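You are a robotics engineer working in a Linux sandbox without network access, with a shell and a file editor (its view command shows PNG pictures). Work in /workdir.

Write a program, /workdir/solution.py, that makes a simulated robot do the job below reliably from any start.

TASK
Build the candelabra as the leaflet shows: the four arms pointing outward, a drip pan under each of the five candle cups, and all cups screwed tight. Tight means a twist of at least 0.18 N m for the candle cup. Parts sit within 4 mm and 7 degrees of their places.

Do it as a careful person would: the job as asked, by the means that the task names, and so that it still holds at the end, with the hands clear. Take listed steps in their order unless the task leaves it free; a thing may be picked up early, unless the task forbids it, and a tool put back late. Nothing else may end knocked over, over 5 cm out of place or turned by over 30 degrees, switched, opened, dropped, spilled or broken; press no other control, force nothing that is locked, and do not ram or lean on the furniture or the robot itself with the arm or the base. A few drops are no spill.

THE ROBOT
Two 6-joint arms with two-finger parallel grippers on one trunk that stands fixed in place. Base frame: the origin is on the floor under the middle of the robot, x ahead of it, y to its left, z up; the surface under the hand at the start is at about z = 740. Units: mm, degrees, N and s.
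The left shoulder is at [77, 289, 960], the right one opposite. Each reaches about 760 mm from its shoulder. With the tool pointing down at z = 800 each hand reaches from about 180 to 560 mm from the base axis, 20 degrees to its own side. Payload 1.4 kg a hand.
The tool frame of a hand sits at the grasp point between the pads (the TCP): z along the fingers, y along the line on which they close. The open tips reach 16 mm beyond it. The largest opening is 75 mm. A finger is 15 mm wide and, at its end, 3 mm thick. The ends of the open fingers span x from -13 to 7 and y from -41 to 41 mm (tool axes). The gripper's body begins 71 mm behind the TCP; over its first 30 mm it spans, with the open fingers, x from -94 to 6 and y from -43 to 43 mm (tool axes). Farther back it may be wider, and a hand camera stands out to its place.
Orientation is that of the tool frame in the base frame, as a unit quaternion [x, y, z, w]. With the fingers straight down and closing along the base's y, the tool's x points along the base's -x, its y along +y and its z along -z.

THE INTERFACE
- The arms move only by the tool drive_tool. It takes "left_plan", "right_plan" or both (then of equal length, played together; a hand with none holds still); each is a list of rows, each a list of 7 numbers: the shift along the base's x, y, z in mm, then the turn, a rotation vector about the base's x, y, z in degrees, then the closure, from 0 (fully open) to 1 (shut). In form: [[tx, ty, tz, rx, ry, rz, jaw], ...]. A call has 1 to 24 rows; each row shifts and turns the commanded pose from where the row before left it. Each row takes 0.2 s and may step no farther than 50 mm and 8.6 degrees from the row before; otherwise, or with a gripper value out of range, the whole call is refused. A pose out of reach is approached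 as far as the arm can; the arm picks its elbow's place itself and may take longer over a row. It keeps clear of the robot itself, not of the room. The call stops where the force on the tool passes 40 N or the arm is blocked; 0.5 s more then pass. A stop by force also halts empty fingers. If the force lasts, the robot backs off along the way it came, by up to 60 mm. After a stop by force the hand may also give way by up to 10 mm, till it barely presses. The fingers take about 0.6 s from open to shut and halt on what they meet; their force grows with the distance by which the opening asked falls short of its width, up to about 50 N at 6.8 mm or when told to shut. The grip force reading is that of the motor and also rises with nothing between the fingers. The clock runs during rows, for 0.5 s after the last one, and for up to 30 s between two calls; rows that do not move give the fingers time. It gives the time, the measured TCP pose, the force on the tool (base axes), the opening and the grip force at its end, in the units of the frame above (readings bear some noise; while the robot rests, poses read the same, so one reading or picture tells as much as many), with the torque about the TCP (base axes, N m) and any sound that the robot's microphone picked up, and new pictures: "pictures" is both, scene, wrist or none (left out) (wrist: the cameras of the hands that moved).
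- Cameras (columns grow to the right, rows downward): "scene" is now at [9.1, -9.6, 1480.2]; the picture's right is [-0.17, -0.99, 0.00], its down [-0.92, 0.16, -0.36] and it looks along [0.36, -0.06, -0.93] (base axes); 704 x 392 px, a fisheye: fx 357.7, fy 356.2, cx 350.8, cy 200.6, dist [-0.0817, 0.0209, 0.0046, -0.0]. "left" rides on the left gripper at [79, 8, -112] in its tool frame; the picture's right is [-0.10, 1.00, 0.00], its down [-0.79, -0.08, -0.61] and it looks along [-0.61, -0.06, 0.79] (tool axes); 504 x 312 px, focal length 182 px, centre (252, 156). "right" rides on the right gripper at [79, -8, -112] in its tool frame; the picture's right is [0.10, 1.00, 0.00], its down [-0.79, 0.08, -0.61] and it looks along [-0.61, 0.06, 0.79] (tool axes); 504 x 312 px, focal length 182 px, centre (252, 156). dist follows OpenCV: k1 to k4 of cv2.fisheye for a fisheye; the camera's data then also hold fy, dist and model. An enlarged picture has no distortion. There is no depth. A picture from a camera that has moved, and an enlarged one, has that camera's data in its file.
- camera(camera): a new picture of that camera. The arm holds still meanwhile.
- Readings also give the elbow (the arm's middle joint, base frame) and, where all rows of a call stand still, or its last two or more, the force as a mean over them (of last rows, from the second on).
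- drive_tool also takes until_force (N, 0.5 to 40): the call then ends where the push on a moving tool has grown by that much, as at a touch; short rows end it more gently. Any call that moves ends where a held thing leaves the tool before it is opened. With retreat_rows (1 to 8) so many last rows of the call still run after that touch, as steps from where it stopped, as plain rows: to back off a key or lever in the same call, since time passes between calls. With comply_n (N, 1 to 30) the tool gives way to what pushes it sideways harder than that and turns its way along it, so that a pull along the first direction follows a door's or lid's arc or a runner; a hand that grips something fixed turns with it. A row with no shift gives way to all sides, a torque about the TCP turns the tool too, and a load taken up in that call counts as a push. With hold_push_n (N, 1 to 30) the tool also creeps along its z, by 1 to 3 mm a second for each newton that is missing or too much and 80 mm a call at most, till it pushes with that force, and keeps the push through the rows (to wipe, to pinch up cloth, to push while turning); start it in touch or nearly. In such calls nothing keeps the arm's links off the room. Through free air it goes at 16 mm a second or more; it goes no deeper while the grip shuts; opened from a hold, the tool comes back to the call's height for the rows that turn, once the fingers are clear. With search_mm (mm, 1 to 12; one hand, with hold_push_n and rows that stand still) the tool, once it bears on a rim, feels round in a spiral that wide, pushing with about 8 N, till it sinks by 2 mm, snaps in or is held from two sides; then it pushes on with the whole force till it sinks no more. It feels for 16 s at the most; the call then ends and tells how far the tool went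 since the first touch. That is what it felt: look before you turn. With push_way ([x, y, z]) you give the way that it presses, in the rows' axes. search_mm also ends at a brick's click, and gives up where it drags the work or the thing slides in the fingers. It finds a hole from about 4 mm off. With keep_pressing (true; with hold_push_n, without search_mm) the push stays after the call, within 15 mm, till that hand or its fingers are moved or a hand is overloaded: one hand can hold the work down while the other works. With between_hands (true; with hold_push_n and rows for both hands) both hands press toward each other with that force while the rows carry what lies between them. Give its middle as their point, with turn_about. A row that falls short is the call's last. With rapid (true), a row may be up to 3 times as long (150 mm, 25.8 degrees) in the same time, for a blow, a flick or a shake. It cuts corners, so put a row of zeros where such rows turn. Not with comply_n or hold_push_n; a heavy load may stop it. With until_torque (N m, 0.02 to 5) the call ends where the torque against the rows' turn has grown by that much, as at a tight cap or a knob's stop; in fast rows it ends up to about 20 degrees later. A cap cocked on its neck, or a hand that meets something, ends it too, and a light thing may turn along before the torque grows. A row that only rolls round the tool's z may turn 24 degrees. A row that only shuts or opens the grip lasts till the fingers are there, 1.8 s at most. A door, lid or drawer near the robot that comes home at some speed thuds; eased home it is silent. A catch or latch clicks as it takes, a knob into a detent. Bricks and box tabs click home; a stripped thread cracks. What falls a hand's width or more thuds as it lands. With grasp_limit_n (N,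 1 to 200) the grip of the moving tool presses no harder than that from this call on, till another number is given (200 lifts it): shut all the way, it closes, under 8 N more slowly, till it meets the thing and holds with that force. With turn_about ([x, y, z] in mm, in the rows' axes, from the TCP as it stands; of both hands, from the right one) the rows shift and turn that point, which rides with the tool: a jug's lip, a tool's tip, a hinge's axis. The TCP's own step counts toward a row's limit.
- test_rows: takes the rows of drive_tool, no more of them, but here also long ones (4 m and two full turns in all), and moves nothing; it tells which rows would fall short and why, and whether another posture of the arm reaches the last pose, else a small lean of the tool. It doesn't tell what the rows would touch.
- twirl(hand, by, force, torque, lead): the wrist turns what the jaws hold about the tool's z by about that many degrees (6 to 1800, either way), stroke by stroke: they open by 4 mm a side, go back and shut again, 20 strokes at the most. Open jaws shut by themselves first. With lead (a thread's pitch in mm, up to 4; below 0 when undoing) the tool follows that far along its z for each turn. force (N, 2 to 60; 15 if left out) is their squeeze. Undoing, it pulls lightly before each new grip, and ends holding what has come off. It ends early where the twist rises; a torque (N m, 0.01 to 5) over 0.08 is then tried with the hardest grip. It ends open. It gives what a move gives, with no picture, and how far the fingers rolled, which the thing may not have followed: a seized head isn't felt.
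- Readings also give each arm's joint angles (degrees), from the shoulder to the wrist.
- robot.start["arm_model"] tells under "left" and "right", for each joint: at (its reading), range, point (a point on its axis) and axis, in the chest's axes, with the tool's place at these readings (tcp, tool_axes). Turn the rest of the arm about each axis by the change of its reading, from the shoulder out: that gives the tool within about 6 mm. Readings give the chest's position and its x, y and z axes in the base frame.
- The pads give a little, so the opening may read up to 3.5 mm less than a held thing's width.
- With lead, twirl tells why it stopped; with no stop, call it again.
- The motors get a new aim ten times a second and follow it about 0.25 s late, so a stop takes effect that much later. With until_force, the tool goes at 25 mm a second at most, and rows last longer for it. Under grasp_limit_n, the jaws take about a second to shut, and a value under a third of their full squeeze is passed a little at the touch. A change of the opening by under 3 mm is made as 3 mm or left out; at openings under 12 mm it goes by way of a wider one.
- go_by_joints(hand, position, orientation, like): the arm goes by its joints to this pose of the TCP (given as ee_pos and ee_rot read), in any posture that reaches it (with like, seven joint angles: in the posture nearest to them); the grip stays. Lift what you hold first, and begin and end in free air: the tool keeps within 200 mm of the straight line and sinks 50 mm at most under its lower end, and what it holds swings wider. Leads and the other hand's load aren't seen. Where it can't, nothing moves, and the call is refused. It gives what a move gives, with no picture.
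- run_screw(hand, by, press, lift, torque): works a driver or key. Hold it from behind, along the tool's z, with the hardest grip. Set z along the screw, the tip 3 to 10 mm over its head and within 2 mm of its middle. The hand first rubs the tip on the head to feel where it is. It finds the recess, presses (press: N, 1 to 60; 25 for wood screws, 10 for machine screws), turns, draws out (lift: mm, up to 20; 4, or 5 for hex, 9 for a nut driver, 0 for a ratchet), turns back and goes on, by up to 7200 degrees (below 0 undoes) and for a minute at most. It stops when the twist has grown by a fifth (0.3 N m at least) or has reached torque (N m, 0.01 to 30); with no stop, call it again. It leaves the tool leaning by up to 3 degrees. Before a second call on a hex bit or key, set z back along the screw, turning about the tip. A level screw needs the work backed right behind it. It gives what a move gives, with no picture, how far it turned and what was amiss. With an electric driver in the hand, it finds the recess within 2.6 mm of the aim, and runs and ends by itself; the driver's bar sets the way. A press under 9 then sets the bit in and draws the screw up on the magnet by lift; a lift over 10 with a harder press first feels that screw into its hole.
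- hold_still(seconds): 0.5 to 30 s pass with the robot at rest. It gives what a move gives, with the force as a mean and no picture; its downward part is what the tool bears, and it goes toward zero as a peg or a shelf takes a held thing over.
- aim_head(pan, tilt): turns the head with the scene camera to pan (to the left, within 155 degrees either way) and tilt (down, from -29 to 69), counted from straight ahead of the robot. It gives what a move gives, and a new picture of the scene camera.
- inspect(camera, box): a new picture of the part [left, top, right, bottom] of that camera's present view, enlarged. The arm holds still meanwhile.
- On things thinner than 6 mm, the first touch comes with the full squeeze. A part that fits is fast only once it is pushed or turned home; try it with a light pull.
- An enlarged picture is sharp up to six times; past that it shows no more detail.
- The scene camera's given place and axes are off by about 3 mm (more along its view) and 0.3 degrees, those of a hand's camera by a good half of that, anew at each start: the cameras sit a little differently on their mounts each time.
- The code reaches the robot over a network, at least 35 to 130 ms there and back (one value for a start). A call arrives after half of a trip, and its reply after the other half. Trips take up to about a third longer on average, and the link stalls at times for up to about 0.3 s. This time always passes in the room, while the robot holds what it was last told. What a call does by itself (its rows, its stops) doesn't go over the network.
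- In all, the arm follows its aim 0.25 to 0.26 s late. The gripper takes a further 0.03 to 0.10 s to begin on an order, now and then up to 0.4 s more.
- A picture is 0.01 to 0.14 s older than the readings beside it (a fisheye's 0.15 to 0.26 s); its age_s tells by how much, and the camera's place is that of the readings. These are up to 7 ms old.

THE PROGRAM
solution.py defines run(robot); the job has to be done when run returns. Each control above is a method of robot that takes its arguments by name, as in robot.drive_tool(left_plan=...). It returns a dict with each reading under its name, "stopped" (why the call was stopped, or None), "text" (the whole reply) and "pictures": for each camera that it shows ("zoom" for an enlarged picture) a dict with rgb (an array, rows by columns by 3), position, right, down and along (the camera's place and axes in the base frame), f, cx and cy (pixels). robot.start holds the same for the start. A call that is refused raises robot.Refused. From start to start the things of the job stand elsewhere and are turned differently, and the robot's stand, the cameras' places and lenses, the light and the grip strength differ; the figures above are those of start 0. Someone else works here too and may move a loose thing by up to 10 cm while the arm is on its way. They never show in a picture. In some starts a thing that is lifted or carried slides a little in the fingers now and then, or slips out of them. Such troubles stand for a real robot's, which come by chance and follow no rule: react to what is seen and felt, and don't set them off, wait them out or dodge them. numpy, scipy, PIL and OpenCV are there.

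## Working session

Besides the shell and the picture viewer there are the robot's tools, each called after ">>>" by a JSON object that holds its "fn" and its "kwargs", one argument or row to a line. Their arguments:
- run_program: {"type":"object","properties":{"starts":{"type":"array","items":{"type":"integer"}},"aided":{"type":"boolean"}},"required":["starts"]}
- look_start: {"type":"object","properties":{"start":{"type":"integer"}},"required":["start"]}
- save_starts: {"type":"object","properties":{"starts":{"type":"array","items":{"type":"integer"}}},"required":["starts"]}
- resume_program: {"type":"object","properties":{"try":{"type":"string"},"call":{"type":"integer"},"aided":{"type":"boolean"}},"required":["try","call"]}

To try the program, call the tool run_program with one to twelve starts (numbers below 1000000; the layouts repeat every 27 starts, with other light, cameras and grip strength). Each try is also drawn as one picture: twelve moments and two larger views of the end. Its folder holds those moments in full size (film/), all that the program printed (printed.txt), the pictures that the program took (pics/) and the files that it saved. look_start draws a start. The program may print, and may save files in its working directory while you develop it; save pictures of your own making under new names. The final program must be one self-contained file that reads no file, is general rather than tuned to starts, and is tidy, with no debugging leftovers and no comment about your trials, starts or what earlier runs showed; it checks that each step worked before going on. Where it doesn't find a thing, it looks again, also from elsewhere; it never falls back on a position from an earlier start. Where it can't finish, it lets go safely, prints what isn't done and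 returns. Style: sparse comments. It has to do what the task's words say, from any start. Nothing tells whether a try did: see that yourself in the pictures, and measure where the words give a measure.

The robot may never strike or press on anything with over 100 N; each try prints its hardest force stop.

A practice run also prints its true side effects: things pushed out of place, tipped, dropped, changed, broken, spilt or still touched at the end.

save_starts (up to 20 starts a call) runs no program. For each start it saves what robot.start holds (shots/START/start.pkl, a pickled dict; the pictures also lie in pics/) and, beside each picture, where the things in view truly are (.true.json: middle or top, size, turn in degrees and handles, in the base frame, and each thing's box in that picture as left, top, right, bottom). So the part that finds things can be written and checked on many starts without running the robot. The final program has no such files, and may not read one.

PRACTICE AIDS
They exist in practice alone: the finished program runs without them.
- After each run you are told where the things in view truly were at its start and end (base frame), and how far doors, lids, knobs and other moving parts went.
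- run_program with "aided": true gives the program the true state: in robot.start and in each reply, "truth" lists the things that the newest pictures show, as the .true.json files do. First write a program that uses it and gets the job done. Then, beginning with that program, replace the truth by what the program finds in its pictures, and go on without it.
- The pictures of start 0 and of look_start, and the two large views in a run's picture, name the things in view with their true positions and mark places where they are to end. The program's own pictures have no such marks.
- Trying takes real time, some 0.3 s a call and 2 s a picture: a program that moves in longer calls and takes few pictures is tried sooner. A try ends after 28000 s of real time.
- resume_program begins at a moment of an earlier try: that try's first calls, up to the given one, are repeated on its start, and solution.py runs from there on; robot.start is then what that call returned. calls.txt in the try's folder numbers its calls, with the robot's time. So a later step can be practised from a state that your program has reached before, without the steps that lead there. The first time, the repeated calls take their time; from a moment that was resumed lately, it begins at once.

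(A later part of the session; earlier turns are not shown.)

```bash
cd /workdir/dev; cat job.py
```

```text
# How much room the building needs round the foot's axis while a part of each kind is still to be fetched.
ELBOW_ROOM = {"stem": 80, "bead": 80, "hub": 80, "arm": 95, "neck": 120, "pan": 120, "cup": 120, "rack": 70}
NUDGES = 1.8 * np.array([0 * X, 0 * X, X, -X, Y, -Y])
PITCH, TIGHT, BRACE = 1.0, 0.21, 3.5
AWKWARD, ATTEMPTS, SHOVE = 30, 7, 70
SHUT = np.zeros(7)


def undone(rows):
    """Rows that let go of a cup and turn back."""
    return [np.r_[np.zeros(6), 41], *(-row for row in rows[::-1]), np.zeros(6)]


@contextmanager
def supposed(thing, local):
    kept, thing.local = thing.local, local
    yield
    thing.local = kept


class Job(Bench):
    def __init__(self, robot):
        super().__init__(robot)
        self.seats = []

    def persist(self, step, *arguments):
        """Repeats a step, taking stock anew after each trouble."""
        for attempt in itertools.count():
            try:
                if attempt:
                    self.recover()
                return step(*arguments)
            except (Failed, self.robot.Refused):
                if attempt == ATTEMPTS:
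                    raise
                for hand in self.hands:
                    hand.spurned.append(hand.goal)
                    hand.goal = np.eye(4)

    def empty(self, hand):
        """Sets down what the hand still holds, the way up that it was found."""
        thing = hand.held
        if thing and thing.built:
            self.stand(hand, 30)
        elif thing and hand.gripping:
            hand.move(raised(hand.pose, 20))
            self.put_down(hand, self.free_spots(thing, hand.found))
        elif thing:
            hand.held = None
            self.things.remove(thing)

    def recover(self):
        for hand in self.hands:
            self.empty(hand)
        for seat in self.seats:
            if seat.done:
                seat.take(seat.thing, 0)
        self.survey()

    def find(self, kind):
        """The loose parts of a kind; looks again, also from the hands, if there are none."""
        for hand in [None, *self.hands]:
            if self.loose(kind):
                break
            if hand:
                self.park(hand)
                view = hand.camera.panorama(AREA, 3)
                view.blind = self.blind
                self.take_stock(view)
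            else:
                self.survey()
        if not self.loose(kind):
            raise Failed(f"no {kind} was found")
        return self.loose(kind)

    def begin(self):
        self.foot = self.find("foot")[0]
        self.foot.built = True
        self.site = min((np.array([x, y, TABLE]) for x in range(300, 600, 15) for y in range(-105, 106, 15)), key=self.site_cost)
        for hand in self.hands:
            self.park(hand)
            if not self.look(hand.camera, self.foot, 70):
                raise Failed("the foot was not in its place")
            for thing in sorted(self.loose(), key=lambda t: np.linalg.norm(t.centre - self.site - [60, 0, 0]))[:6]:
                self.look(hand.camera, thing, 25)

    def intrudes(self, points, kind, site):
        """Which points are in the way of the foot going to the site, or of the building there."""
        start, p = self.foot.pose[:2, 3] - site[:2], points[:, :2] - site[:2]
        along = np.clip(p @ start / (start @ start + 1e-6), 0, 1)[:, None] * start
        ahead = p @ start < start @ start
        return (np.linalg.norm(p, axis=1) < ELBOW_ROOM[kind]) | ahead & (np.linalg.norm(p - along, axis=1) < 70)

    def in_the_way(self, site):
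        return [t for t in self.loose(*ELBOW_ROOM) if self.intrudes(t.cloud, t.kind, site).any()]

    def site_cost(self, site):
        """Weighs the reach to the far cups against the parts that would have to be moved."""
        reach = max(np.linalg.norm(site[:2] + [54, 54 * h.sign] - h.chain.point[0, :2]) for h in self.hands)
        moves = sum({"rack": 100, "arm": 3}.get(t.kind, 1.2) for t in self.in_the_way(site))
        cramped = max(0, 200 - np.linalg.norm(self.fixtures - site - 100 * UP, axis=1).min()) / 10
        brink = max(0, 68 - self.inside(site)) + max(0, 130 - self.inside(site)) / 35
        return moves + cramped + brink + (max(0, reach - 420) / 32) ** 2 + abs(site[1]) / 80

    def stretch(self, points):
        """How far the points are from where a hand works best."""
        reach = np.min([np.linalg.norm(points[..., :2] - h.chain.point[0, :2], axis=-1) for h in self.hands], 0)
        return np.maximum(np.abs(reach - 350) - 60, 0)

    def free_spots(self, thing, r, away=None):
        """A goal of places, well away from everything else, for the thing to rest that way up."""
        grid = np.mgrid[230:660:20, -520:521:20, TABLE:TABLE + 1].reshape(3, -1).T
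        rest = levelled(thing.shape, r)
        radius = np.linalg.norm(apply(rest, thing.shape.cloud)[:, :2], axis=1).max()
        free = cKDTree(self.obstacles(thing)[:, :2]).query(grid[:, :2])[0] - radius
        inside = np.array([self.inside(p) for p in grid]) - radius
        fine = (free > 22) & (inside > 25)
        for shift in radius * SPINS[::6, :3, 0]:
            fine &= ~self.intrudes(grid + 1.3 * shift, "pan", self.site)
        if away:
            fine &= np.linalg.norm(grid - away.centre, axis=1) > 190
        costs = 150 / np.clip([free, inside], 1, 70).min(0) + self.stretch(grid) / 25 + np.linalg.norm(grid - thing.centre, axis=1) / 150
        best = []
        for i in np.flatnonzero(fine)[np.argsort(costs[fine])]:
            if len(best) < 24 and all(np.linalg.norm(grid[i] - grid[k]) > 50 for k in best):
                best.append(i)
        if not best:
            raise Failed("the table had no free spot")
        ways = [[moved(spin @ rest, grid[i] + h * UP) for h in (0, 25, 55)] for i in best for spin in SPINS]
        return Goal(np.array(ways), np.repeat(costs[best], len(SPINS)))

    def clear_away(self, things, away=None):
        """Moves the first of the things that can be taken to a free spot."""
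        for thing in things:
            goal = self.free_spots(thing, thing.pose[:3, :3], away)
            plan = self.plan(thing, [goal])[0]
            if plan.hand:
                self.pick(thing, plan)
                self.put_down(plan.hand, goal)
                return True
        return False

    def pushes(self, thing):
        """Ways to push a thing to where it has more room: a cost, where the fingertips start, and their stroke."""
        cloud, tree, found = thing.cloud - thing.centre * [1, 1, 0], cKDTree(self.obstacles(thing)[:, :2]), []
        tall = cloud[:, 2].max() - TABLE
        gap = min(tree.query(thing.cloud[:, :2])[0].min(), 8) - 2
        for way, side in SPINS[::3, :3, :2].transpose(0, 2, 1):
            gaps = [tree.query((thing.cloud + s * way)[:, :2])[0].min() for s in np.linspace(0, SHOVE, 8)]
            end = thing.centre + SHOVE * way
            if min(gaps) > gap and self.inside(end) > thing.shape.radius + 15:
                cost = (self.stretch(end) - min(gaps[-1], 80) + max(0, 170 - np.linalg.norm(end - self.site))) / 5
                for offset in (0, -0.4 * thing.shape.radius, 0.4 * thing.shape.radius):
                    back = 12 + tall - (cloud[np.abs(cloud @ side - offset) < 16] @ way).min()
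                    found.append((cost + abs(offset) / 4, thing.centre + offset * side - back * way, (SHOVE + 8 + tall) * way))
        return sorted(found, key=lambda push: push[0])

    def shove(self, thing):
        """Pushes a thing along the table with the fingertips."""
        tips = np.array([pose(tool_rot(heading, lean), 0) for heading in TURNS[::2] for lean in (0, 15, 30, 45)])
        tips[:, :3, 3] = [[0, 0, TABLE + 3 - hand_corners(t, 0)[:, 2].min()] - 15 * t[:3, 2] * [1, 1, 0] for t in tips]
        best, others, centre = Plan(np.inf), self.obstacles(thing), thing.centre
        for (cost, start, stroke), hand in itertools.product(self.pushes(thing), self.hands):
            down = approach(moved(tips, start * [1, 1, 0]))
            ways = np.concatenate([down[:, ::-1], moved(down[:, :1], stroke / 2), moved(down, stroke)], 1)
            choice = cheapest(hand, ways, np.full(len(ways), cost), others, 0, False, best.cost)
            if choice.opening:
                best = Plan(choice.cost, hand, ways[choice.index], opening=choice.opening)
        if best.hand:
            self.travel(best.hand, best.tool[0], best.opening, best.tool)
            self.sight_loose(best.hand, thing)
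            way = moved(best.tool, (thing.centre - centre) * [1, 1, 0])
            best.hand.move(*way[1:4], mm=8)
            best.hand.settle(way[3], 1.5)
            best.hand.move(way[5], mm=5, until_force=12)
            best.hand.move(standoff(best.hand.pose))
            thing.put(None, moved(thing.pose, way[5, :3, 3] - way[3, :3, 3]), LYING)
            self.survey()
        return best.hand

    def make_room(self, thing):
        """Moves a neighbour away from a thing that cannot be taken, or else pushes the thing itself."""
        near = sorted((t for t in self.loose() if t is not thing and not t.built), key=lambda t: np.linalg.norm(t.centre - thing.centre))
        near = [t for t in near if np.linalg.norm(t.centre - thing.centre) < 150]
        fallen = thing.pose[2, 2] < 0.9
        if not (fallen and self.shove(thing) or self.clear_away(near, thing) or not fallen and self.shove(thing)):
            raise Failed(f"the {thing.kind} could not be taken")

    def bring_foot(self):
        """Clears the site and slides the foot there by its rod."""
        foot = self.foot
        while things := [t for t in self.in_the_way(self.site) if t.kind != "rack"]:
            if not self.clear_away(things):
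                self.make_room(things[0])
        if np.linalg.norm(foot.pose[:3, 3] - self.site) > 18:
            ways = [[pose(rz(turn) @ foot.pose[:3, :3], self.site + h * UP) for h in (0, 50)] for turn in TURNS]
            goal = Goal(np.array(ways), np.abs(wrapped(TURNS)) / 30)
            plan = self.plan(foot, [goal])[0]
            if not plan.hand:
                raise Failed("the foot could not be reached")
            hand = plan.hand
            self.take(foot, plan)
            start, end = hand.pose, self.ending(hand, goal)[0]
            turn = wrapped(bearing(end[:3, 0]) - bearing(foot.pose[:3, 0]))
            way = [moved(swung(start, foot.pose, s * turn), s * (self.site - foot.pose[:3, 3]) * [1, 1, 0] + 5 * UP)
                   for s in np.linspace(0, 1, 8)]
            hand.tare()
            hand.move(*way, raised(way[-1], -5), mm=8)
            hand.relax()
            self.stand(hand, 30)
            if np.linalg.norm(foot.pose[:3, 3] - self.site) > 25:
                raise Failed("the foot did not get to the site")
        self.site = foot.pose[:3, 3].copy()

    def stopovers(self, thing, r, goal, bound):
        """Free spots for a thing that way up, weighed by how well it could go on from there to the goal."""
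        spots, others = self.free_spots(thing, r), self.obstacles(thing)
        onward, first = np.full(len(spots.costs), np.inf), spots.ways[0, 0]
        with supposed(thing, first):
            families = grasps(thing)
        for hand, (cost, tools, width) in itertools.product(self.hands, families):
            grip = inv(first) @ tools[0]
            end = cheapest(hand, goal.ways @ grip, cost + goal.costs, others, width, True, bound)
            if end.opening:
                onward = np.minimum(onward, end.cost + effort(hand, approach(spots.ways[:, 0] @ grip)))
        if thing.shape.round and first[2, 2] > 0.9:
            onward = onward.reshape(-1, len(SPINS)).min(1).repeat(len(SPINS))
        return spots.ways[np.isfinite(onward)], (spots.costs + onward)[np.isfinite(onward)]

    def relay(self, thing, goal, ups, bound):
        """Sets a thing down, one of these ways up, so that it can be taken for the goal at less than that cost."""
        ways, costs = map(np.concatenate, zip(*(self.stopovers(thing, r, goal, bound) for r in ups)))
        for _ in range(12):
            plan = self.plan(thing, [Goal(ways, costs)])[0] if len(ways) else Plan(np.inf)
            if not plan.hand:
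                break
            spot = ways[plan.index, 0]
            mm, deg = np.array([gap_between(way[0], spot) for way in ways]).T
            with supposed(thing, spot):
                onward = self.plan(thing, [goal])[0].cost
            if onward < bound:
                self.pick(thing, plan)
                self.put_down(plan.hand, Goal(ways[(mm < 25) & (deg < 15)], costs[(mm < 25) & (deg < 15)]))
                return True
            ways, costs = ways[mm > 45], costs[mm > 45]
        return False

    def prepare(self, thing, goal, cost):
        """Moves a thing to where it is easier to take for the goal; a fallen one may first have to be stood up."""
        up, r = np.eye(3), thing.pose[:3, :3]
        if self.relay(thing, goal, [up] if r[2, 2] > 0.9 else [up, r], min(AWKWARD, cost - 5)):
            return True
        side = r if r[2, 2] > -0.8 else resting(thing.kind, [0, 1, 0])[:3, :3]
        return r[2, 2] < 0.9 and cost > 1.5 * AWKWARD and self.relay(thing, self.free_spots(thing, up), [side], 2 * AWKWARD)

    def choose(self, seats):
        """The part, seat and grasp to go on with, so that the other seats stay easy to fill."""
        for _ in range(7):
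            things, goals = self.find(seats[0].kind), [seat.goal() for seat in seats]
            plans = [self.plan(thing, goals) for thing in things]
            costs = np.array([[plan.cost for plan in row] for row in plans])
            i, k = min(zip(*linear_sum_assignment(np.minimum(costs, 60))), key=lambda pair: costs[pair])
            if costs[i, k] < AWKWARD or not self.prepare(things[i], goals[k], costs[i, k]):
                if plans[i][k].hand:
                    return things[i], seats[k], plans[i][k]
                self.make_room(things[i])
        raise Failed(f"no grasp served for a {seats[0].kind}")

    def sight(self, camera, seat, thing=None):
        """Looks at a seat, and in the same picture at a thing by it."""
        view = self.picture(camera, np.vstack([seat.mouth, seat.mouth - 25 * UP, *([thing.cloud] if thing else [])]), 25)
        near = [t for t in self.work() if t is not thing and np.linalg.norm(t.cloud - seat.mouth, axis=1).min() < 22]
        seen = not thing or self.see(view, thing, least=0.56)
        return any([self.see(view, t, least=0.56) for t in sorted(near, key=lambda t: -t.centre[2])]) and seen

    def measure(self, hand, seat, thing, doubt):
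        """Where a thing is by its seat, as seen from two sides; None if it is not seen."""
        self.jog(thing, doubt)
        seen = [self.sight(h.camera, seat, thing) for h in (hand, self.other(hand))]
        if not all(seen):
            seen.append(self.sight(self.scene, seat, thing))
        return seat.offset(thing) if any(seen) else None

    def watch(self, hand, seat, busy):
        """Posts the other hand where it sees the seat, and finds the work with both."""
        focus = np.vstack([seat.mouth + 12 * SPINS[::4, :3, 0] + z * UP for z in (-12, 4, 14)])
        self.park(self.other(hand), busy, focus)
        self.shake()
        points = np.vstack([t.cloud for t in self.work()])
        if not any([self.see_work(self.picture(h.camera, points, 12)) for h in (self.other(hand), hand)]):
            raise Failed("the foot was not in its place")

    def join(self, seat, thing):
        """Takes in that the seat goes along with a thing that is on it."""
        self.shake()
        thing.loosen(spread(0.5, 0.5))
        point = thing.pose[:3, 3]
        info = np.diag([6.0, 6, 0, 0, 0, 0])
        error = np.r_[apply(seat.pose, seat.offset(thing)[1] * UP) - point, 0, 0, 0]
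        self.belief.update(self.relative(thing, seat.parent, point)[0], info, info @ error)

    def sink(self, hand, seat, drop):
        """Lowers a part that has gone on, to its seat or to the height drop, and works it past any snag."""
        thing = hand.held
        for circles in ((1.2, 2), (1.6, 2.4), (2, 2.8), ()):
            goal = raised(hand.pose, (drop if drop > 1 else seat.rest - 3) - seat.offset(thing)[1])
            hand.lower(goal, 6 if seat.kind == "arm" else 3.5)
            if seat.offset(thing)[1] < drop + seat.rest + 6 or not hand.gripping:
                self.join(seat, thing)
                return True
            hand.lower(raised(hand.pose, -5), circles=circles)
        return False

    def insert(self, hand, seat):
        """Brings the held part onto its seat, or as far down the rod as the hand can go."""
        thing = hand.held
        end, opening = self.ending(hand, seat.goal())
        drop, tool = (inv(seat.pose) @ end)[2, 3], end @ inv(thing.local)

        def aim(height, nudge=0):
            t = seat.pose
            r = aligned(tool @ thing.local, t[:3, 2])[:3, :3] if thing.shape.round else t[:3, :3]
            return pose(r, apply(t, height * UP) + nudge) @ inv(thing.local)

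        space = Space(hand, self.obstacles(thing))
        lookouts = [aim(seat.entry + up, out * seat.pose[:3, 0]) for up in (30, 45, 60, 75) for out in (0, 14)]
        lookouts = [t for t in lookouts if hand.reaches(raised(t, 6))] or [aim(seat.entry + 20)]
        self.travel(hand, max(lookouts, key=lambda t: space.gap(t, hand.width, hand.width, 17)), None, [tool])
        self.check_hold(hand)
        turns = (0, 25, 50) if seat.kind == "cup" else (0,)
        self.watch(hand, seat, [aim(seat.entry + 7), *(swung(tool, end, -turn) for turn in turns)])
        self.sight(hand.camera, seat)
        hand.move(aim(seat.entry + 25), aim(seat.entry + 7))
        for nudge in NUDGES:
            hand.settle(aim(seat.entry + 7), 1.5)
            self.check_hold(hand)
            if not self.measure(hand, seat, thing, spread(0.3, 0.5)):
                continue
            hand.move(aim(seat.entry + 3, nudge))
            hand.tare()
            hand.lower(aim(max(seat.entry - 6.5, seat.rest - 0.2), nudge), circles=(2, 2.8, 3.6))
            self.shake()
            offset = self.measure(hand, seat, thing, spread(1, 2))
            if not hand.gripping:
                return opening
            if offset and offset[0] < (2.2 if seat.rest else 4.5) and offset[1] < max(seat.entry - 4, seat.rest + 1.3):
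                if self.sink(hand, seat, drop):
                    return opening
            hand.relax()
            hand.move(raised(hand.pose, seat.entry + 14 - seat.offset(thing)[1]))
            self.shake()
        raise Failed(f"the {thing.kind} would not go on")

    def seated(self, hand, seat, low, high):
        """Whether the seat's thing is seen on it, between these heights."""
        self.shake()
        offset = self.measure(hand, seat, seat.thing, spread([0.5, 0.5, 3], 1.5))
        fine = offset and offset[0] < 2.5 and low < offset[1] < high and offset[2] < 7
        seat.take(seat.thing, np.clip(offset[1], 0, seat.rest) if fine else seat.rest)
        return fine

    def mount(self, hand, seat):
        """Puts the held part on its seat, lets go and checks that it is there."""
        thing = hand.held
        try:
            opening = self.insert(hand, seat)
        except Failed:
            # What slips out right over its seat may have landed on it.
            if not hand.gripping and seat.offset(thing)[0] < 15:
                hand.held = None
                seat.take(thing, seat.rest)
            raise
        if seat.kind == "cup":
            hand.move(*(raised(swung(hand.pose, seat.pose, -deg), -0.5) for deg in range(10, 51, 10)), deg=10, rapid=True)
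        rise = np.clip(seat.entry + 30 - seat.offset(thing)[1], 32, 110)
        seat.take(thing, seat.rest)
        self.release(hand, opening, rise)
        if not self.seated(hand, seat, -3, seat.rest + 2.5):
            raise Failed(f"the {thing.kind} was not seen on its seat")

    def hangs(self, seat):
        """Whether the seat's thing is seen caught above its place."""
        thing = seat.thing
        tries = [(thing.pose, spread(0.5, 0.7)), *((raised(thing.pose, h), spread(2, 5)) for h in np.arange(2, seat.entry + 4, 4))]
        for hand in self.hands:
            view = self.picture(hand.camera, np.vstack([thing.cloud, thing.cloud + seat.entry * UP]), 15)
            if better := self.better_pose(view, thing, tries):
                thing.put(seat.parent, inv(seat.parent.pose) @ better[0], better[1])
                return self.see(view, thing)
        return False

    def remount(self, seat):
        """Takes a part that hangs above its seat off and puts it on anew."""
        thing = seat.thing
        plan = self.plan(thing, [seat.goal()])[0]
        if not plan.hand:
            raise Failed(f"the {thing.kind} could not be taken again")
        self.take(thing, plan)
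        thing.built, seat.thing = False, None
        plan.hand.move(raised(plan.hand.pose, seat.entry + 25 - seat.offset(thing)[1]), mm=5)
        self.mount(plan.hand, seat)

    def confirm(self, seat):
        """Looks again, from all sides, at a part that should be on its seat, and forgets it if it is gone."""
        seat.take(seat.thing, np.clip(seat.offset(seat.thing)[1], 0, seat.rest))
        for hand in self.hands:
            self.park(hand)
        self.watch(self.hands[0], seat, [self.hands[0].pose])
        self.sight(self.scene, seat, seat.thing)
        if self.seated(self.hands[0], seat, -3, seat.rest + 3):
            return
        if not self.hangs(seat):
            self.things.remove(seat.thing)
            seat.thing = None
            raise Failed(f"a {seat.kind} was not on its seat")
        self.remount(seat)

    def stroke(self, cup):
        """The hand and the tool poses for the longest clear turn of a cup."""
        best, points = (-np.inf, None, None), self.obstacles(cup)
        for hand, lean in itertools.product(self.hands, range(10, 41, 5)):
            first = grasp_pose(apply(cup.pose, 25 * UP), 12, aligned(np.eye(4), cup.pose[:3, 2])[:3, 1], lean)
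            tools = np.array([swung(first, cup.pose, -turn) for turn in TURNS])
            fine = (hand.chain.room(hand.joints_for(tools)) > 3) & (hand.chain.room(hand.joints_for(standoff(tools, 40))) > -3)
            fine[fine] = [clearance(hand, t, points, 29, 42) > 3 for t in tools[fine]]
            for i in np.flatnonzero(fine):
                span = 10 * (np.argmin(np.r_[np.roll(fine, -i)[:18], False]) - 1)
                score = span - 1.5 * lean - 20 * (gap_between(hand.pose, cup.pose)[0] > 150)
                if span >= 40 and score > best[0]:
                    best = score, hand, [swung(tools[i], cup.pose, -turn) for turn in np.linspace(0, span, span // 24 + 2)]
        if not best[1]:
            raise Failed("no hand could turn a cup")
        return best[1:]

    def screw(self, seat):
        """Turns a cup down stroke by stroke and tightens it."""
        cup = seat.thing
        hand, tools = self.stroke(cup)
        centre, middle, readings = cup.centre, len(tools) // 2, []
        self.travel(hand, standoff(tools[middle], 40), 42, tools)
        self.watch(hand, seat, [tools[middle], *tools])
        if not self.measure(hand, seat, cup, spread([0, 0, 1.5], 0)):
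            raise Failed("a cup was not in its place")
        hand.move(*(moved(t, cup.centre - centre) for t in tools[middle:-1]), deg=8)
        for tool in tools[::-1]:
            hand.move(moved(tool, cup.centre - centre), deg=8)
            self.look(hand.camera, cup)
            readings.insert(0, hand.reading_for(moved(tool, cup.centre - centre)))
        hand.follow(readings[:1], 8, 4)
        rows = [row_between(a, b) for a, b in zip(readings, readings[1:])]
        # The twist on an outer cup would swing its arm round, so the hand braces against that.
        brace = np.r_[BRACE * seat.parent.pose[:3, 1] * (seat.parent.kind == "arm"), 0, 0, 0]
        tight = self.drive(hand, rows, seat.offset(cup)[1], brace)
        hand.move(*(pose(t[:3, :3], hand.pose[:3, 3] + t[:3, 3] - tools[0][:3, 3]) for t in tools[1:middle + 1]), deg=8)
        hand.move(standoff(hand.pose, 45))
        seat.take(cup, 0)
        if not self.seated(hand, seat, -2.5, 1.8) or not tight:
            raise Failed("a cup was not tight")
        if seat.parent.kind == "arm":
            self.straighten(hand, cup, moved(tools[middle], -centre))

    def skew(self, hand, arm):
        """By how many degrees an arm is seen turned against the others."""
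        arms = [t for t in self.work() if t.kind == "arm"]
        self.shake()
        for camera in (self.other(hand).camera, hand.camera):
            view = self.picture(camera, np.vstack([t.cloud for t in arms]), 30)
            for thing in self.work():
                self.see(view, thing, least=0.6)
        return np.median([wrapped(4 * (bearing(arm.pose[:3, 0]) - bearing(t.pose[:3, 0]))) / 4 for t in arms if t is not arm])

    def straighten(self, hand, cup, tool):
        """Swings an arm that gave way to the twist back in its socket, holding its cup too lightly to turn it."""
        arm = cup.parent
        for _ in range(3):
            skew = self.skew(hand, arm)
            if abs(skew) < 2.7:
                break
            if hand.move(standoff(moved(tool, cup.centre), 25), moved(tool, cup.centre), mm=8):
                raise Failed("the hand met something by a cup")
            hand.grip(0, grasp_limit_n=10)
            hand.move(swung(hand.pose, arm.pose, -skew - 2.5 * np.sign(skew)), mm=1.5)
            self.release(hand, 42, 40)

    def drive(self, hand, rows, height, brace):
        """Works the stroke from its start till the cup is tight; ends there, open."""
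        span, back = abs(np.sum(rows, 0)[5]), []
        sink = np.r_[0, 0, -PITCH * span / 360, 0, 0, 0]
        for turned_by in np.arange(span, 360 * (height + 3) / PITCH + span, span):
            if hand.play([*back, SHUT, rows[0] + sink, *rows[1:]], rapid=True, grasp_limit_n=24):
                raise Failed("a stroke was stopped")
            back, left = undone(rows), height - PITCH * turned_by / 360
            if left < 1.2 and hand.torque[2] > 0.1 or left < -1:
                for squeeze, steps, wanted in ((40, 5, TIGHT + 0.05), (60, 8, TIGHT)):
                    hand.play([*back, SHUT], rapid=True, grasp_limit_n=squeeze)
                    back, twist = [], self.tighten(hand, rows, brace, steps)
                    if twist > wanted:
                        return True
                    if twist < 0.1:
                        break
        hand.play(back, rapid=True)
        return False

    def tighten(self, hand, rows, brace, most):
        """Turns the gripped cup in small steps, and tells by how much the twist passed that of the free hand."""
        steps, loaded, free = [row / 4 for row in rows for _ in range(4)], [0, 0], []
        steps[0] = steps[0] + brace
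        while len(loaded) < min(most + 2, len(steps)) and sorted(loaded)[-2] < TIGHT + 0.09:
            hand.play([steps[len(loaded) - 2]])
            loaded.append(hand.torque[2])
        hand.grip(41)
        for step in steps[len(loaded) - 2:len(loaded)]:
            hand.play([step])
            free.append(hand.torque[2])
        hand.play(undone(steps[:len(loaded)])[1:], rapid=True)
        return sorted(loaded)[-2] - np.mean(free)

    def advance(self, seats):
        """Finishes one more of the seats."""
        seats = [seat for seat in seats if not seat.done]
        if seat := next((seat for seat in seats if seat.thing), None):
            self.confirm(seat)
        else:
            thing, seat, plan = self.choose(seats)
            self.pick(thing, plan)
            self.mount(plan.hand, seat)
        if seat.kind == "cup":
            self.screw(seat)
        seat.done = True

    def fill(self, kind, places):
        """Fills seats, each given by its parent, its pose there and its entry."""
        seats = [Seat(kind, *place) for place in places]
        self.seats += seats
        for _ in seats:
            self.persist(self.advance, seats)
        return [seat.thing for seat in seats]

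    def thread(self, kind, height):
        return self.fill(kind, [(self.foot, raised(np.eye(4), height), ROD - height)])[0]

    def build(self):
        for hand in self.hands:
            self.calibrate(hand)
        self.persist(self.begin)
        self.persist(self.bring_foot)
        self.thread("stem", 34)
        self.thread("bead", 79)
        hub = self.thread("hub", 97)
        arms = self.fill("arm", [(hub, spin @ pose(np.eye(3), [SOCKET, 0, 2]), 24) for spin in SPINS[::9]])
        self.thread("neck", 130.4)
        self.thread("pan", 166.4)
        self.thread("cup", 171.1)
        for kind, height in (("pan", 40), ("cup", 44.7)):
            self.fill(kind, [(arm, pose(np.eye(3), [STUD, 0, height]), 52 - height) for arm in arms])


def run(robot):
    job = Job(robot)
    try:
        job.build()
    except Exception as error:
        done = ["rack", "foot", *(seat.kind for seat in job.seats if seat.done)]
        missing = ", ".join(f"{n - done.count(kind)} {kind}" for kind, n in COUNTS.items() if done.count(kind) < n)
        print(f"Not done: {error}. Still to be fitted: {missing}.")
    for hand in job.hands:
        try:
            job.empty(hand)
            job.park(hand)
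        except (Failed, robot.Refused) as error:
            print(f"The {hand.side} hand is not parked: {error}.")
```

```bash
cd /workdir/dev; cat bench.py
```

```text
AREA = np.array([(x, y, TABLE) for x in (180, 470, 800) for y in (-760, 0, 760)])
PLATFORM = np.mgrid[110:161:50, -415:416:18, 865:894:28].reshape(3, -1).T.astype(float)
HEIGHTS = TABLE + np.array([0, 90, 130, 180, 230, 270, 310, 350])
# Where an idle hand may watch from: bearing, distance and height from the site, and how far it points past it.
POSTS = [(100, 260, 245, 27), (70, 260, 245, 35), (105, 310, 295, 27), (70, 310, 295, 40), (125, 310, 295, 15)]
Route = namedtuple("Route", "lack readings poses gaps", defaults=[None] * 3)


class Failed(Exception):
    pass


def placed(things):
    return [(t.shape, t.pose) for t in things]


def walls(table):
    """Points over the table's far edge, and over its side edges up to the robot."""
    corners = cv2.boxPoints(cv2.minAreaRect(table[:, :2].astype(np.float32)))
    corners[np.argsort(corners[:, 0])[:2], 0] = 100
    edges = sorted(zip(corners, np.roll(corners, 1, 0)), key=lambda e: e[0][0] + e[1][0])[1:]
    return np.array([(*p, z) for a, b in edges for p in np.linspace(a, b, 36) for z in np.arange(TABLE, TABLE + 330, 35)])


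class Space:
    """Tells how far a hand and its load would be from the points and the table."""

    def __init__(self, hand, points):
        self.load = apply(hand.held.local, hand.held.shape.cloud) if hand.held else None
        self.hand, self.points, self.tree = hand, points, cKDTree(points)

    def gap(self, at, narrow, wide, most=26):
        least = clearance(self.hand, at, self.points, narrow, wide, most)
        if self.load is None:
            return least
        load = apply(at, self.load)
        return min(least, load[:, 2].min() - TABLE, self.tree.query(load, distance_upper_bound=most)[0].min())


class Bench:
    """The robot and what it knows of the table."""

    def __init__(self, robot):
        self.robot, self.belief, self.things = robot, Belief(), []
        self.hands = [Hand(robot, self.belief, side) for side in ("left", "right")]
        self.head = Body(self.belief, None, camera_pose(robot.start["pictures"]["scene"]), spread(0, 0))
        self.scene = Camera(robot, self.belief, "scene", self.head, np.eye(4), spread([2.5, 2.5, 4], 0.3))
        self.table, self.leaflet, self.fixtures, self.site = None, None, PLATFORM, np.array([345, 0, TABLE])
        self.foot = None

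    def other(self, hand):
        return self.hands[hand is self.hands[0]]

    def loose(self, *kinds):
        return [t for t in self.things if not t.parent and t.kind in (kinds or GRIPS)]

    def inside(self, p):
        """How far a point is within the table's edge."""
        return cv2.pointPolygonTest(self.table[:, :2].astype(np.float32), (float(p[0]), float(p[1])), True)

    def blind(self, points, view):
        return np.any([h.covers(points, view.at[:3, 3], h.camera is view.camera) for h in self.hands], 0)

    def picture(self, camera, points, margin):
        view = camera.view(points, margin)
        view.blind = self.blind
        return view

    def relative(self, body, other, pivot):
        h = body.twist(pivot) - other.twist(pivot)
        return h, h @ self.belief.cov @ h.T

    def match(self, view, body, group, others=(), prior=None, least=0.5):
        """Lays a body's shapes over a picture; a good fit corrects it and the camera."""
        view.at, pivot = view.camera.pose, body.centre
        h, cov = self.relative(body, view.camera, pivot)
        prior = 1.5 * cov + spread(0.4, 0.4) if prior is None else prior
        fit = locate([view], group, pivot, prior, others)
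        fit.good = fit.quality > least and fit.support > 4 and fit.x @ np.linalg.solve(prior, fit.x) < 30
        if fit.good:
            sharp = np.linalg.inv(fit.cov)
            info = sharp - np.linalg.inv(prior)
            # Errors of the shape and of the edges do not average out, least of all in depth.
            trust = 1 / (1 + np.trace(info[:3, :3]) * (0.1 ** 2 + (0.3 / view.scale(pivot)) ** 2) / 2)
            depth = np.r_[pivot - view.at[:3, 3], 0, 0, 0] * 0.2 / max(shape.radius for shape, _ in group)
            damp = trust * np.linalg.inv(np.eye(6) + trust * info @ np.outer(depth, depth))
            self.belief.update(h, damp @ info, damp @ sharp @ fit.x)
        return fit

    def see(self, view, thing, prior=None, least=0.5):
        return self.match(view, thing, placed([thing]), placed(t for t in self.things if t is not thing), prior, least).good

    def work(self):
        return [t for t in self.things if t.built]

    def see_work(self, view):
        work = self.work()
        return self.match(view, self.foot, placed(work), placed(t for t in self.things if t not in work)).good

    def shake(self):
        """Allows for the work having been jogged."""
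        self.foot.loosen(spread([0.6, 0.6, 0], [0, 0, 1.5]))
        for arm in (t for t in self.work() if t.kind == "arm"):
            arm.sit(arm.parent, arm.local)

    def find_work(self, view):
        """Finds anew how the work is turned."""
        if any(t.kind == "arm" for t in self.work()):
            doubt, start = spread([4, 4, 0.5], [0.2, 0.2, 4]), self.foot.local
            turns = [pose(rz(turn), 0) for turn in range(-30, 31, 6)]
            groups = [[(shape, start @ turn @ inv(start) @ t) for shape, t in placed(self.work())] for turn in turns]
            fits = [locate([view], group, self.foot.centre, doubt, (), 1) for group in groups]
            fit, turn = max(zip(fits, turns), key=lambda pair: pair[0].quality)
            if fit.quality > 0.45:
                self.foot.put(None, aligned(fit.move @ start @ turn, UP), doubt)
                self.see_work(view)

    def look(self, camera, thing, margin=10):
        return self.see(self.picture(camera, thing.cloud, margin), thing)

    def better_pose(self, view, thing, tries):
        """Of the tries, each a pose and a doubt, one that fits the picture clearly better than the first."""
        shape, others = thing.shape, placed(t for t in self.things if t is not thing)
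        view.at = view.camera.pose
        fits = [locate([view], [(shape, t)], apply(t, shape.middle), doubt, others, 1) for t, doubt in tries]
        ranks = np.array([fit.quality * min(1, fit.support / 15) for fit in fits])
        best = np.argmax(ranks)
        return (fits[best].move @ tries[best][0], tries[best][1]) if ranks[best] > max(0.55, ranks[0] + 0.04) else None

    def rematch(self, view, thing):
        """Tries the other ways in which a loose thing may rest about its place."""
        by_rack = any(np.linalg.norm(rack.cloud - thing.centre, axis=1).min() < 35 for rack in self.loose("rack"))
        tries = [(pose(rz(turn), [*thing.centre[:2], z]) @ rest, doubt + spread([4, 4, 1], 0)) for kind, rest, doubt, turns in USUAL + ODD
                 if kind == thing.kind for turn in turns for z in (TABLE, TABLE + 18)[:1 + by_rack]]
        if better := self.better_pose(view, thing, [(thing.pose, PROPPED), *tries]):
            thing.put(None, *better)

    def calibrate(self, hand):
        """Finds how the hand's camera sits from its view of the fingers."""
        group = [(finger(s), hand.pose @ pose(np.eye(3), [0, s * hand.width / 2, 0])) for s in (1, -1)]
        view = hand.camera.view(np.vstack([apply(t, shape.cloud) for shape, t in group]), 2)
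        self.match(view, hand, group, least=0.4)

    def furnish(self, table, leaflet):
        self.table, self.leaflet, self.fixtures = table, leaflet, np.vstack([PLATFORM, leaflet, walls(table)])
        for hand in self.hands:
            hand.chain.wall = max(400, (hand.sign * table[:, 1]).max())

    def take_stock(self, view):
        """Checks the known things against a large picture, and adds or moves them to fit it."""
        finder = Finder(view)
        if self.table is None:
            self.furnish(*finder.furniture())
        finder.prepare(self.table, self.leaflet)
        self.find_work(view)
        unseen = [t for t in self.things if not t.parent and not self.see(view, t)]
        gone = [t for t in unseen if finder.gone(t.shape, t.pose)]
        found = finder.search([(t.kind, t.pose) for t in self.things if t not in unseen])
        racks = [s.pose for s in found if s.kind == "rack"] + [t.pose for t in self.loose("rack")]
        for kind, t, doubt, _ in sorted(found, key=lambda s: -s.rank):
            if kind == "arm" and any((np.abs(apply(inv(r) @ t, SHAPES[kind].cloud)[:, :2]) < [51, 81]).all(1).any() for r in racks):
                doubt = PROPPED
            vague = doubt + spread([30, 30, 0], 0)
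            alike = [u for u in unseen if u.kind == kind]
            if sum(u.kind == kind for u in self.things) < COUNTS[kind] and not any(np.linalg.norm(u.pose[:3, 3] - t[:3, 3]) < 30 for u in alike):
                thing = Thing(self.belief, kind, t, vague)
                self.things.append(thing)
            elif alike:
                thing = min(alike, key=lambda u: np.linalg.norm(u.pose[:3, 3] - t[:3, 3]) - 100 * (u in gone))
                unseen.remove(thing)
                thing.put(None, pose(thing.pose[:3, :3], t[:3, 3]) if thing.built else t, vague)
            else:
                continue
            if not self.see(view, thing, doubt, 0.35):
                thing.put(None, thing.local, doubt)
        self.things = [t for t in self.things if t.built or t not in unseen or t not in gone]

    def survey(self):
        for hand in sorted(self.hands, key=lambda h: np.linalg.norm(h.pose[:2, 3] - self.site[:2])):
            self.retire(hand, hand.home)
        self.head.local = camera_pose(self.robot.aim_head(pan=0, tilt=60)["pictures"]["scene"])
        self.take_stock(self.scene.panorama(AREA, 4))

    def retire(self, hand, post):
        if gap_between(hand.pose, post)[0] > 20:
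            other = self.other(hand)
            points = np.vstack([self.obstacles(), other.bulk(other.pose)])
            self.run_along(hand, self.route(hand, post, points, OPEN), OPEN)

    def park(self, hand, busy=(), focus=None):
        """Sends an idle hand to a post clear of the other hand's poses, with a view of the focus past the first of them."""
        def merit(post):
            score = 0.15 * (gap_between(hand.pose, post)[0] < 20) - np.linalg.norm(post[:3, 3] - self.site) / 700
            if focus is None:
                return score
            eye, back = (post @ hand.camera.local)[:3, 3], inv(busy[0])
            hidden = np.any([crossed(hand_planes(20, 45), apply(back, focus), apply(back, eye), 3),
                             *(t.hides(focus, eye) for t in self.work())], 0)
            sideways = abs(busy[0][:3, 1] @ (focus[0] - eye)) / np.linalg.norm(focus[0] - eye)
            return score + (1 - hidden.mean()) * (1 + sideways)

        clear, other = [], self.other(hand)
        for turn, away, height, past in POSTS:
            post = pose(tool_rot(hand.sign * (turn + past - 180), 47), self.site + rz(hand.sign * turn) @ [away, 0, height])
            if hand.chain.room(hand.joints_for(post)) > 5 and hand.gap(post, self.fixtures) > 5:
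                points = hand.bulk(post)
                clear += [post] * all(other.gap(at, points) > 5 for at in [other.pose, *busy])
        self.retire(hand, max(clear, key=merit, default=hand.home))

    def obstacles(self, skip=None):
        return np.vstack([self.fixtures, *(t.cloud for t in self.things if t is not skip)])

    def low_courses(self, hand, goal):
        """Joints to pass so that a load stays low, and rises only beside the site and well within the table's edge."""
        start, bend = hand.pose, min(SWAYING + 3, hand.joints_for(goal)[2])
        spots = [self.site + radius * way for radius in (135, 175, 215) for way in SPINS[::2, :3, 0]]
        spots.sort(key=lambda p: np.hypot(*(p - start[:3, 3])[:2]) + 2 * np.hypot(*(p - goal[:3, 3])[:2]) - 4 * min(self.inside(p), 240))
        low = start[2, 3] + 20
        for spot, top in itertools.product(spots, goal[2, 3] + np.array([4, 30, 65])):
            column = hand.joints_for(np.array([pose(goal[:3, :3], [*spot[:2], z]) for z in np.linspace(low, top, 4)]))
            if hand.chain.room(column).min() > 3 and column[:, 2].min() > bend:
                yield [*hand.lifted(start, low), *column, *hand.lifted(goal, top)[::-1]]

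    def courses(self, hand, goal):
        """Joints to pass on the way to the goal, the lowest ways first."""
        ends = hand.pose, goal
        if hand.held and goal[2, 3] > hand.pose[2, 3] + 60:
            yield from itertools.islice(self.low_courses(hand, goal), 30)
        outward = [rz(bearing(t[:3, 3] - self.site - 30 * t[:3, 2]))[:, 0] for t in ends]
        for (inward, aside), height in itertools.product([(0, 0), (0.12, 0), (0, 45), (0.25, 0)], HEIGHTS):
            up, down = (hand.lifted(t, height, inward, aside * out) for t, out in zip(ends, outward))
            yield [*up, *down[::-1]]

    def route(self, hand, goal, points, opening):
        """The lowest clear way to the goal, or else the one that lacks the least room."""
        if not hand.reaches(goal):
            raise Failed("a pose was out of reach")
        end = hand.chain.solve(hand.reading_for(goal))
        start, space, best = hand.pose, Space(hand, points), Route(np.inf)
        widths = sorted([hand.width, opening or hand.width])
        first, last = space.gap(start, hand.width, hand.width), space.gap(goal, *widths)
        for course in self.courses(hand, goal):
            stops = [hand.q, *course, end]
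            way = [q for a, b in zip(stops, stops[1:])
                   for q in np.linspace(a, b, int(np.linalg.norm((b - a) / [4.5, 4.5, 5, 8, 8, 8])) + 2)[1:]]
            readings, poses, gaps, lack = [hand.chain.forward(q)[0] for q in way], [], [first], 0
            for i, (q, reading) in enumerate(zip(way, readings)):
                at = shifted(hand.error_basis(q) @ hand.error, reading[:3, 3]) @ reading
                wanted = min(25, first - 3 + 0.15 * gap_between(at, start)[0], last - 3 + 0.15 * gap_between(at, goal)[0])
                poses.append(at)
                gaps.append(space.gap(at, *(widths if i >= len(way) // 3 else [hand.width] * 2)))
                lack = max(lack, wanted - gaps[-1])
                if lack >= best.lack:
                    break
            best = min(best, Route(lack, readings, poses, np.array(gaps)), key=lambda route: route.lack)
            if lack <= 2:
                break
        return best

    def run_along(self, hand, route, opening):
        """Follows a route, the slower the less room there is."""
        pace = np.interp(ndimage.minimum_filter1d(route.gaps, 4)[1:], [8, 25], [0.2, 1])
        if hand.follow(route.readings, 45 * pace, 8.4 * pace, opening):
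            raise Failed("a move was stopped")

    def travel(self, hand, goal, opening=None, onward=()):
        """Goes to the goal, with the other hand clear of the way and of the poses that follow."""
        hand.goal = goal
        route = self.route(hand, goal, self.obstacles(hand.held), opening)
        if route.lack > 10 and route.gaps.min() < 5:
            raise Failed("no way was clear")
        self.park(self.other(hand), [*route.poses, *onward])
        self.run_along(hand, route, opening)
        if not hand.settle(goal, 3, 1.5):
            raise Failed("a hand did not get to its place")

    def plan(self, thing, goals):
        """For each goal the cheapest grasp that serves both here and there."""
        best, families, others = [Plan(np.inf)] * len(goals), grasps(thing), self.obstacles(thing)
        every = np.vstack([others, thing.cloud])
        every = every[np.linalg.norm(every - thing.centre, axis=1) < 420]
        for hand in sorted(self.hands, key=lambda h: -h.sign * thing.centre[1]):
            for cost, tools, width in families:
                start = cheapest(hand, approach(tools), cost, every, width, False, max(plan.cost for plan in best))
                for k, goal in enumerate(goals if start.opening else ()):
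                    end = cheapest(hand, goal.ways @ inv(thing.pose) @ tools[0], start.cost + goal.costs, others, width, True, best[k].cost)
                    if end.opening:
                        best[k] = Plan(end.cost, hand, tools[start.index], width, start.opening, end.index)
        return best

    def ending(self, hand, goal):
        """The best way to the goal for what the hand holds: the thing's last pose, and the opening to let go with."""
        end = cheapest(hand, goal.ways @ inv(hand.held.local), goal.costs, self.obstacles(hand.held), hand.grasped, True, spare=0.1)
        if not end.opening:
            raise Failed(f"the {hand.held.kind} was badly held")
        return goal.ways[end.index, 0], end.opening

    def jog(self, thing, doubt):
        """Allows for a thing having moved; a held one stays midway between the pads."""
        thing.loosen(doubt)
        for hand in (h for h in self.hands if h.held is thing):
            pinch, across = apply(thing.pose, hand.pinch), np.r_[hand.pose[:3, 1], 0, 0, 0]
            info = np.outer(across, across) / 0.15 ** 2
            self.belief.update(self.relative(thing, hand, pinch)[0], info, info[:, :3] @ (hand.pose[:3, 3] - pinch))

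    def holds(self, hand):
        """Finds anew how the thing sits in the fingers."""
        thing = hand.held
        for camera in (hand.camera, self.other(hand).camera, self.scene) if hand.gripping else ():
            view = self.picture(camera, thing.cloud, 12)
            self.jog(thing, spread(0.7, 1.5))
            if self.see(view, thing, least=0.7):
                return True
            pinch, across = apply(thing.pose, hand.pinch), hand.pose[:3, 1]
            slides = [shifted(np.r_[0, 0, 0, np.radians(turn) * across], pinch) @ thing.pose for turn in range(-32, 33, 8)]
            if better := self.better_pose(view, thing, [(thing.pose, spread(1, 1.5)), *((t, spread(3, 4)) for t in slides)]):
                thing.put(hand, inv(hand.pose) @ better[0], spread(2, 3))
            if self.see(view, thing):
                return True
        return False

    def check_hold(self, hand):
        if not self.holds(hand):
            raise Failed(f"the {hand.held.kind} slipped")

    def sight_loose(self, hand, thing):
        """Finds a thing and its neighbours from above it."""
        view = self.picture(hand.camera, thing.cloud, 35)
        if thing.pose[2, 2] < 0.9 or not self.see(view, thing):
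            thing.loosen(spread([6, 6, 0], [0, 0, 8]))
            if not thing.built:
                self.rematch(view, thing)
            if not self.see(view, thing):
                raise Failed(f"the {thing.kind} was not in its place")
        for near in self.things:
            if near is not thing and not near.parent and np.linalg.norm(near.centre - thing.centre) < 50 + near.shape.radius:
                self.see(view, near)

    def take(self, thing, plan):
        """Shuts the fingers on a thing, guided by the hand's camera."""
        hand, then = plan.hand, thing.pose

        def grasp():
            now = thing.pose
            if thing.shape.round:
                now = aligned(pose(then[:3, :3], now[:3, 3]), now[:3, 2])
            tool = now @ inv(then) @ plan.tool
            if gap_between(tool, plan.tool)[1] > 25 or np.isinf(effort(hand, tool[None, None], 0)):
                raise Failed(f"the {thing.kind} was turned")
            if hand_gap(tool, self.obstacles(thing), plan.opening, plan.opening) < -0.5:
                raise Failed(f"something was too near the {thing.kind}")
            return tool

        self.travel(hand, standoff(plan.tool), plan.opening, [plan.tool])
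        self.sight_loose(hand, thing)
        stopped = hand.move(standoff(grasp(), 45), standoff(grasp(), 18))
        if not self.look(hand.camera, thing, 12):
            self.sight_loose(hand, thing)
        if stopped or hand.move(standoff(grasp(), 14), grasp(), mm=6) or not hand.settle(grasp(), 1.2, 1):
            raise Failed(f"the hand met something by the {thing.kind}")
        local, hand.found = inv(hand.pose) @ thing.pose, thing.pose[:3, :3]
        hand.pinch = apply(inv(thing.pose) @ grasp(), 8 * UP)
        hand.grip(0, grasp_limit_n=200)
        if not -4.5 < hand.width - plan.width < 3:
            hand.grip(plan.opening)
            raise Failed(f"the fingers missed the {thing.kind}")
        thing.put(hand, local, spread([1.2, 1, 1.2], [1.5, 3, 1.5]))
        hand.held, hand.grasped = thing, plan.width

    def pick(self, thing, plan):
        self.take(thing, plan)
        plan.hand.move(raised(plan.hand.pose, 14), standoff(plan.hand.pose))
        self.check_hold(plan.hand)

    def release(self, hand, opening, rise):
        hand.held = None
        hand.grip(opening)
        hand.move(raised(hand.pose, rise), mm=16)

    def stand(self, hand, opening):
        """Lets go of a thing that rests on the table, and checks that it stays."""
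        thing = hand.held
        local = moved(levelled(thing.shape, thing.pose[:3, :3]), [*thing.centre[:2], TABLE])
        thing.put(None, local, ON_TABLE if local[2, 2] > 0.9 else LYING)
        self.release(hand, opening, 50)
        if not self.look(hand.camera, thing, 20):
            raise Failed(f"the {thing.kind} did not stay where it was put")

    def put_down(self, hand, goal):
        """Sets the held thing on the table; by touch alone if it has turned in the fingers."""
        spot, opening = self.ending(hand, goal)
        self.travel(hand, raised(spot, 55) @ inv(hand.held.local))
        if self.holds(hand) and gap_between(hand.held.pose, spot)[1] < 20:
            hand.settle(raised(spot, 6) @ inv(hand.held.local), 1.5, 0.5)
        hand.tare()
        hand.lower(raised(hand.pose, TABLE - 6 - hand.held.cloud[:, 2].min()))
        if not hand.gripping:
            raise Failed(f"the {hand.held.kind} slipped")
        self.stand(hand, opening)
```

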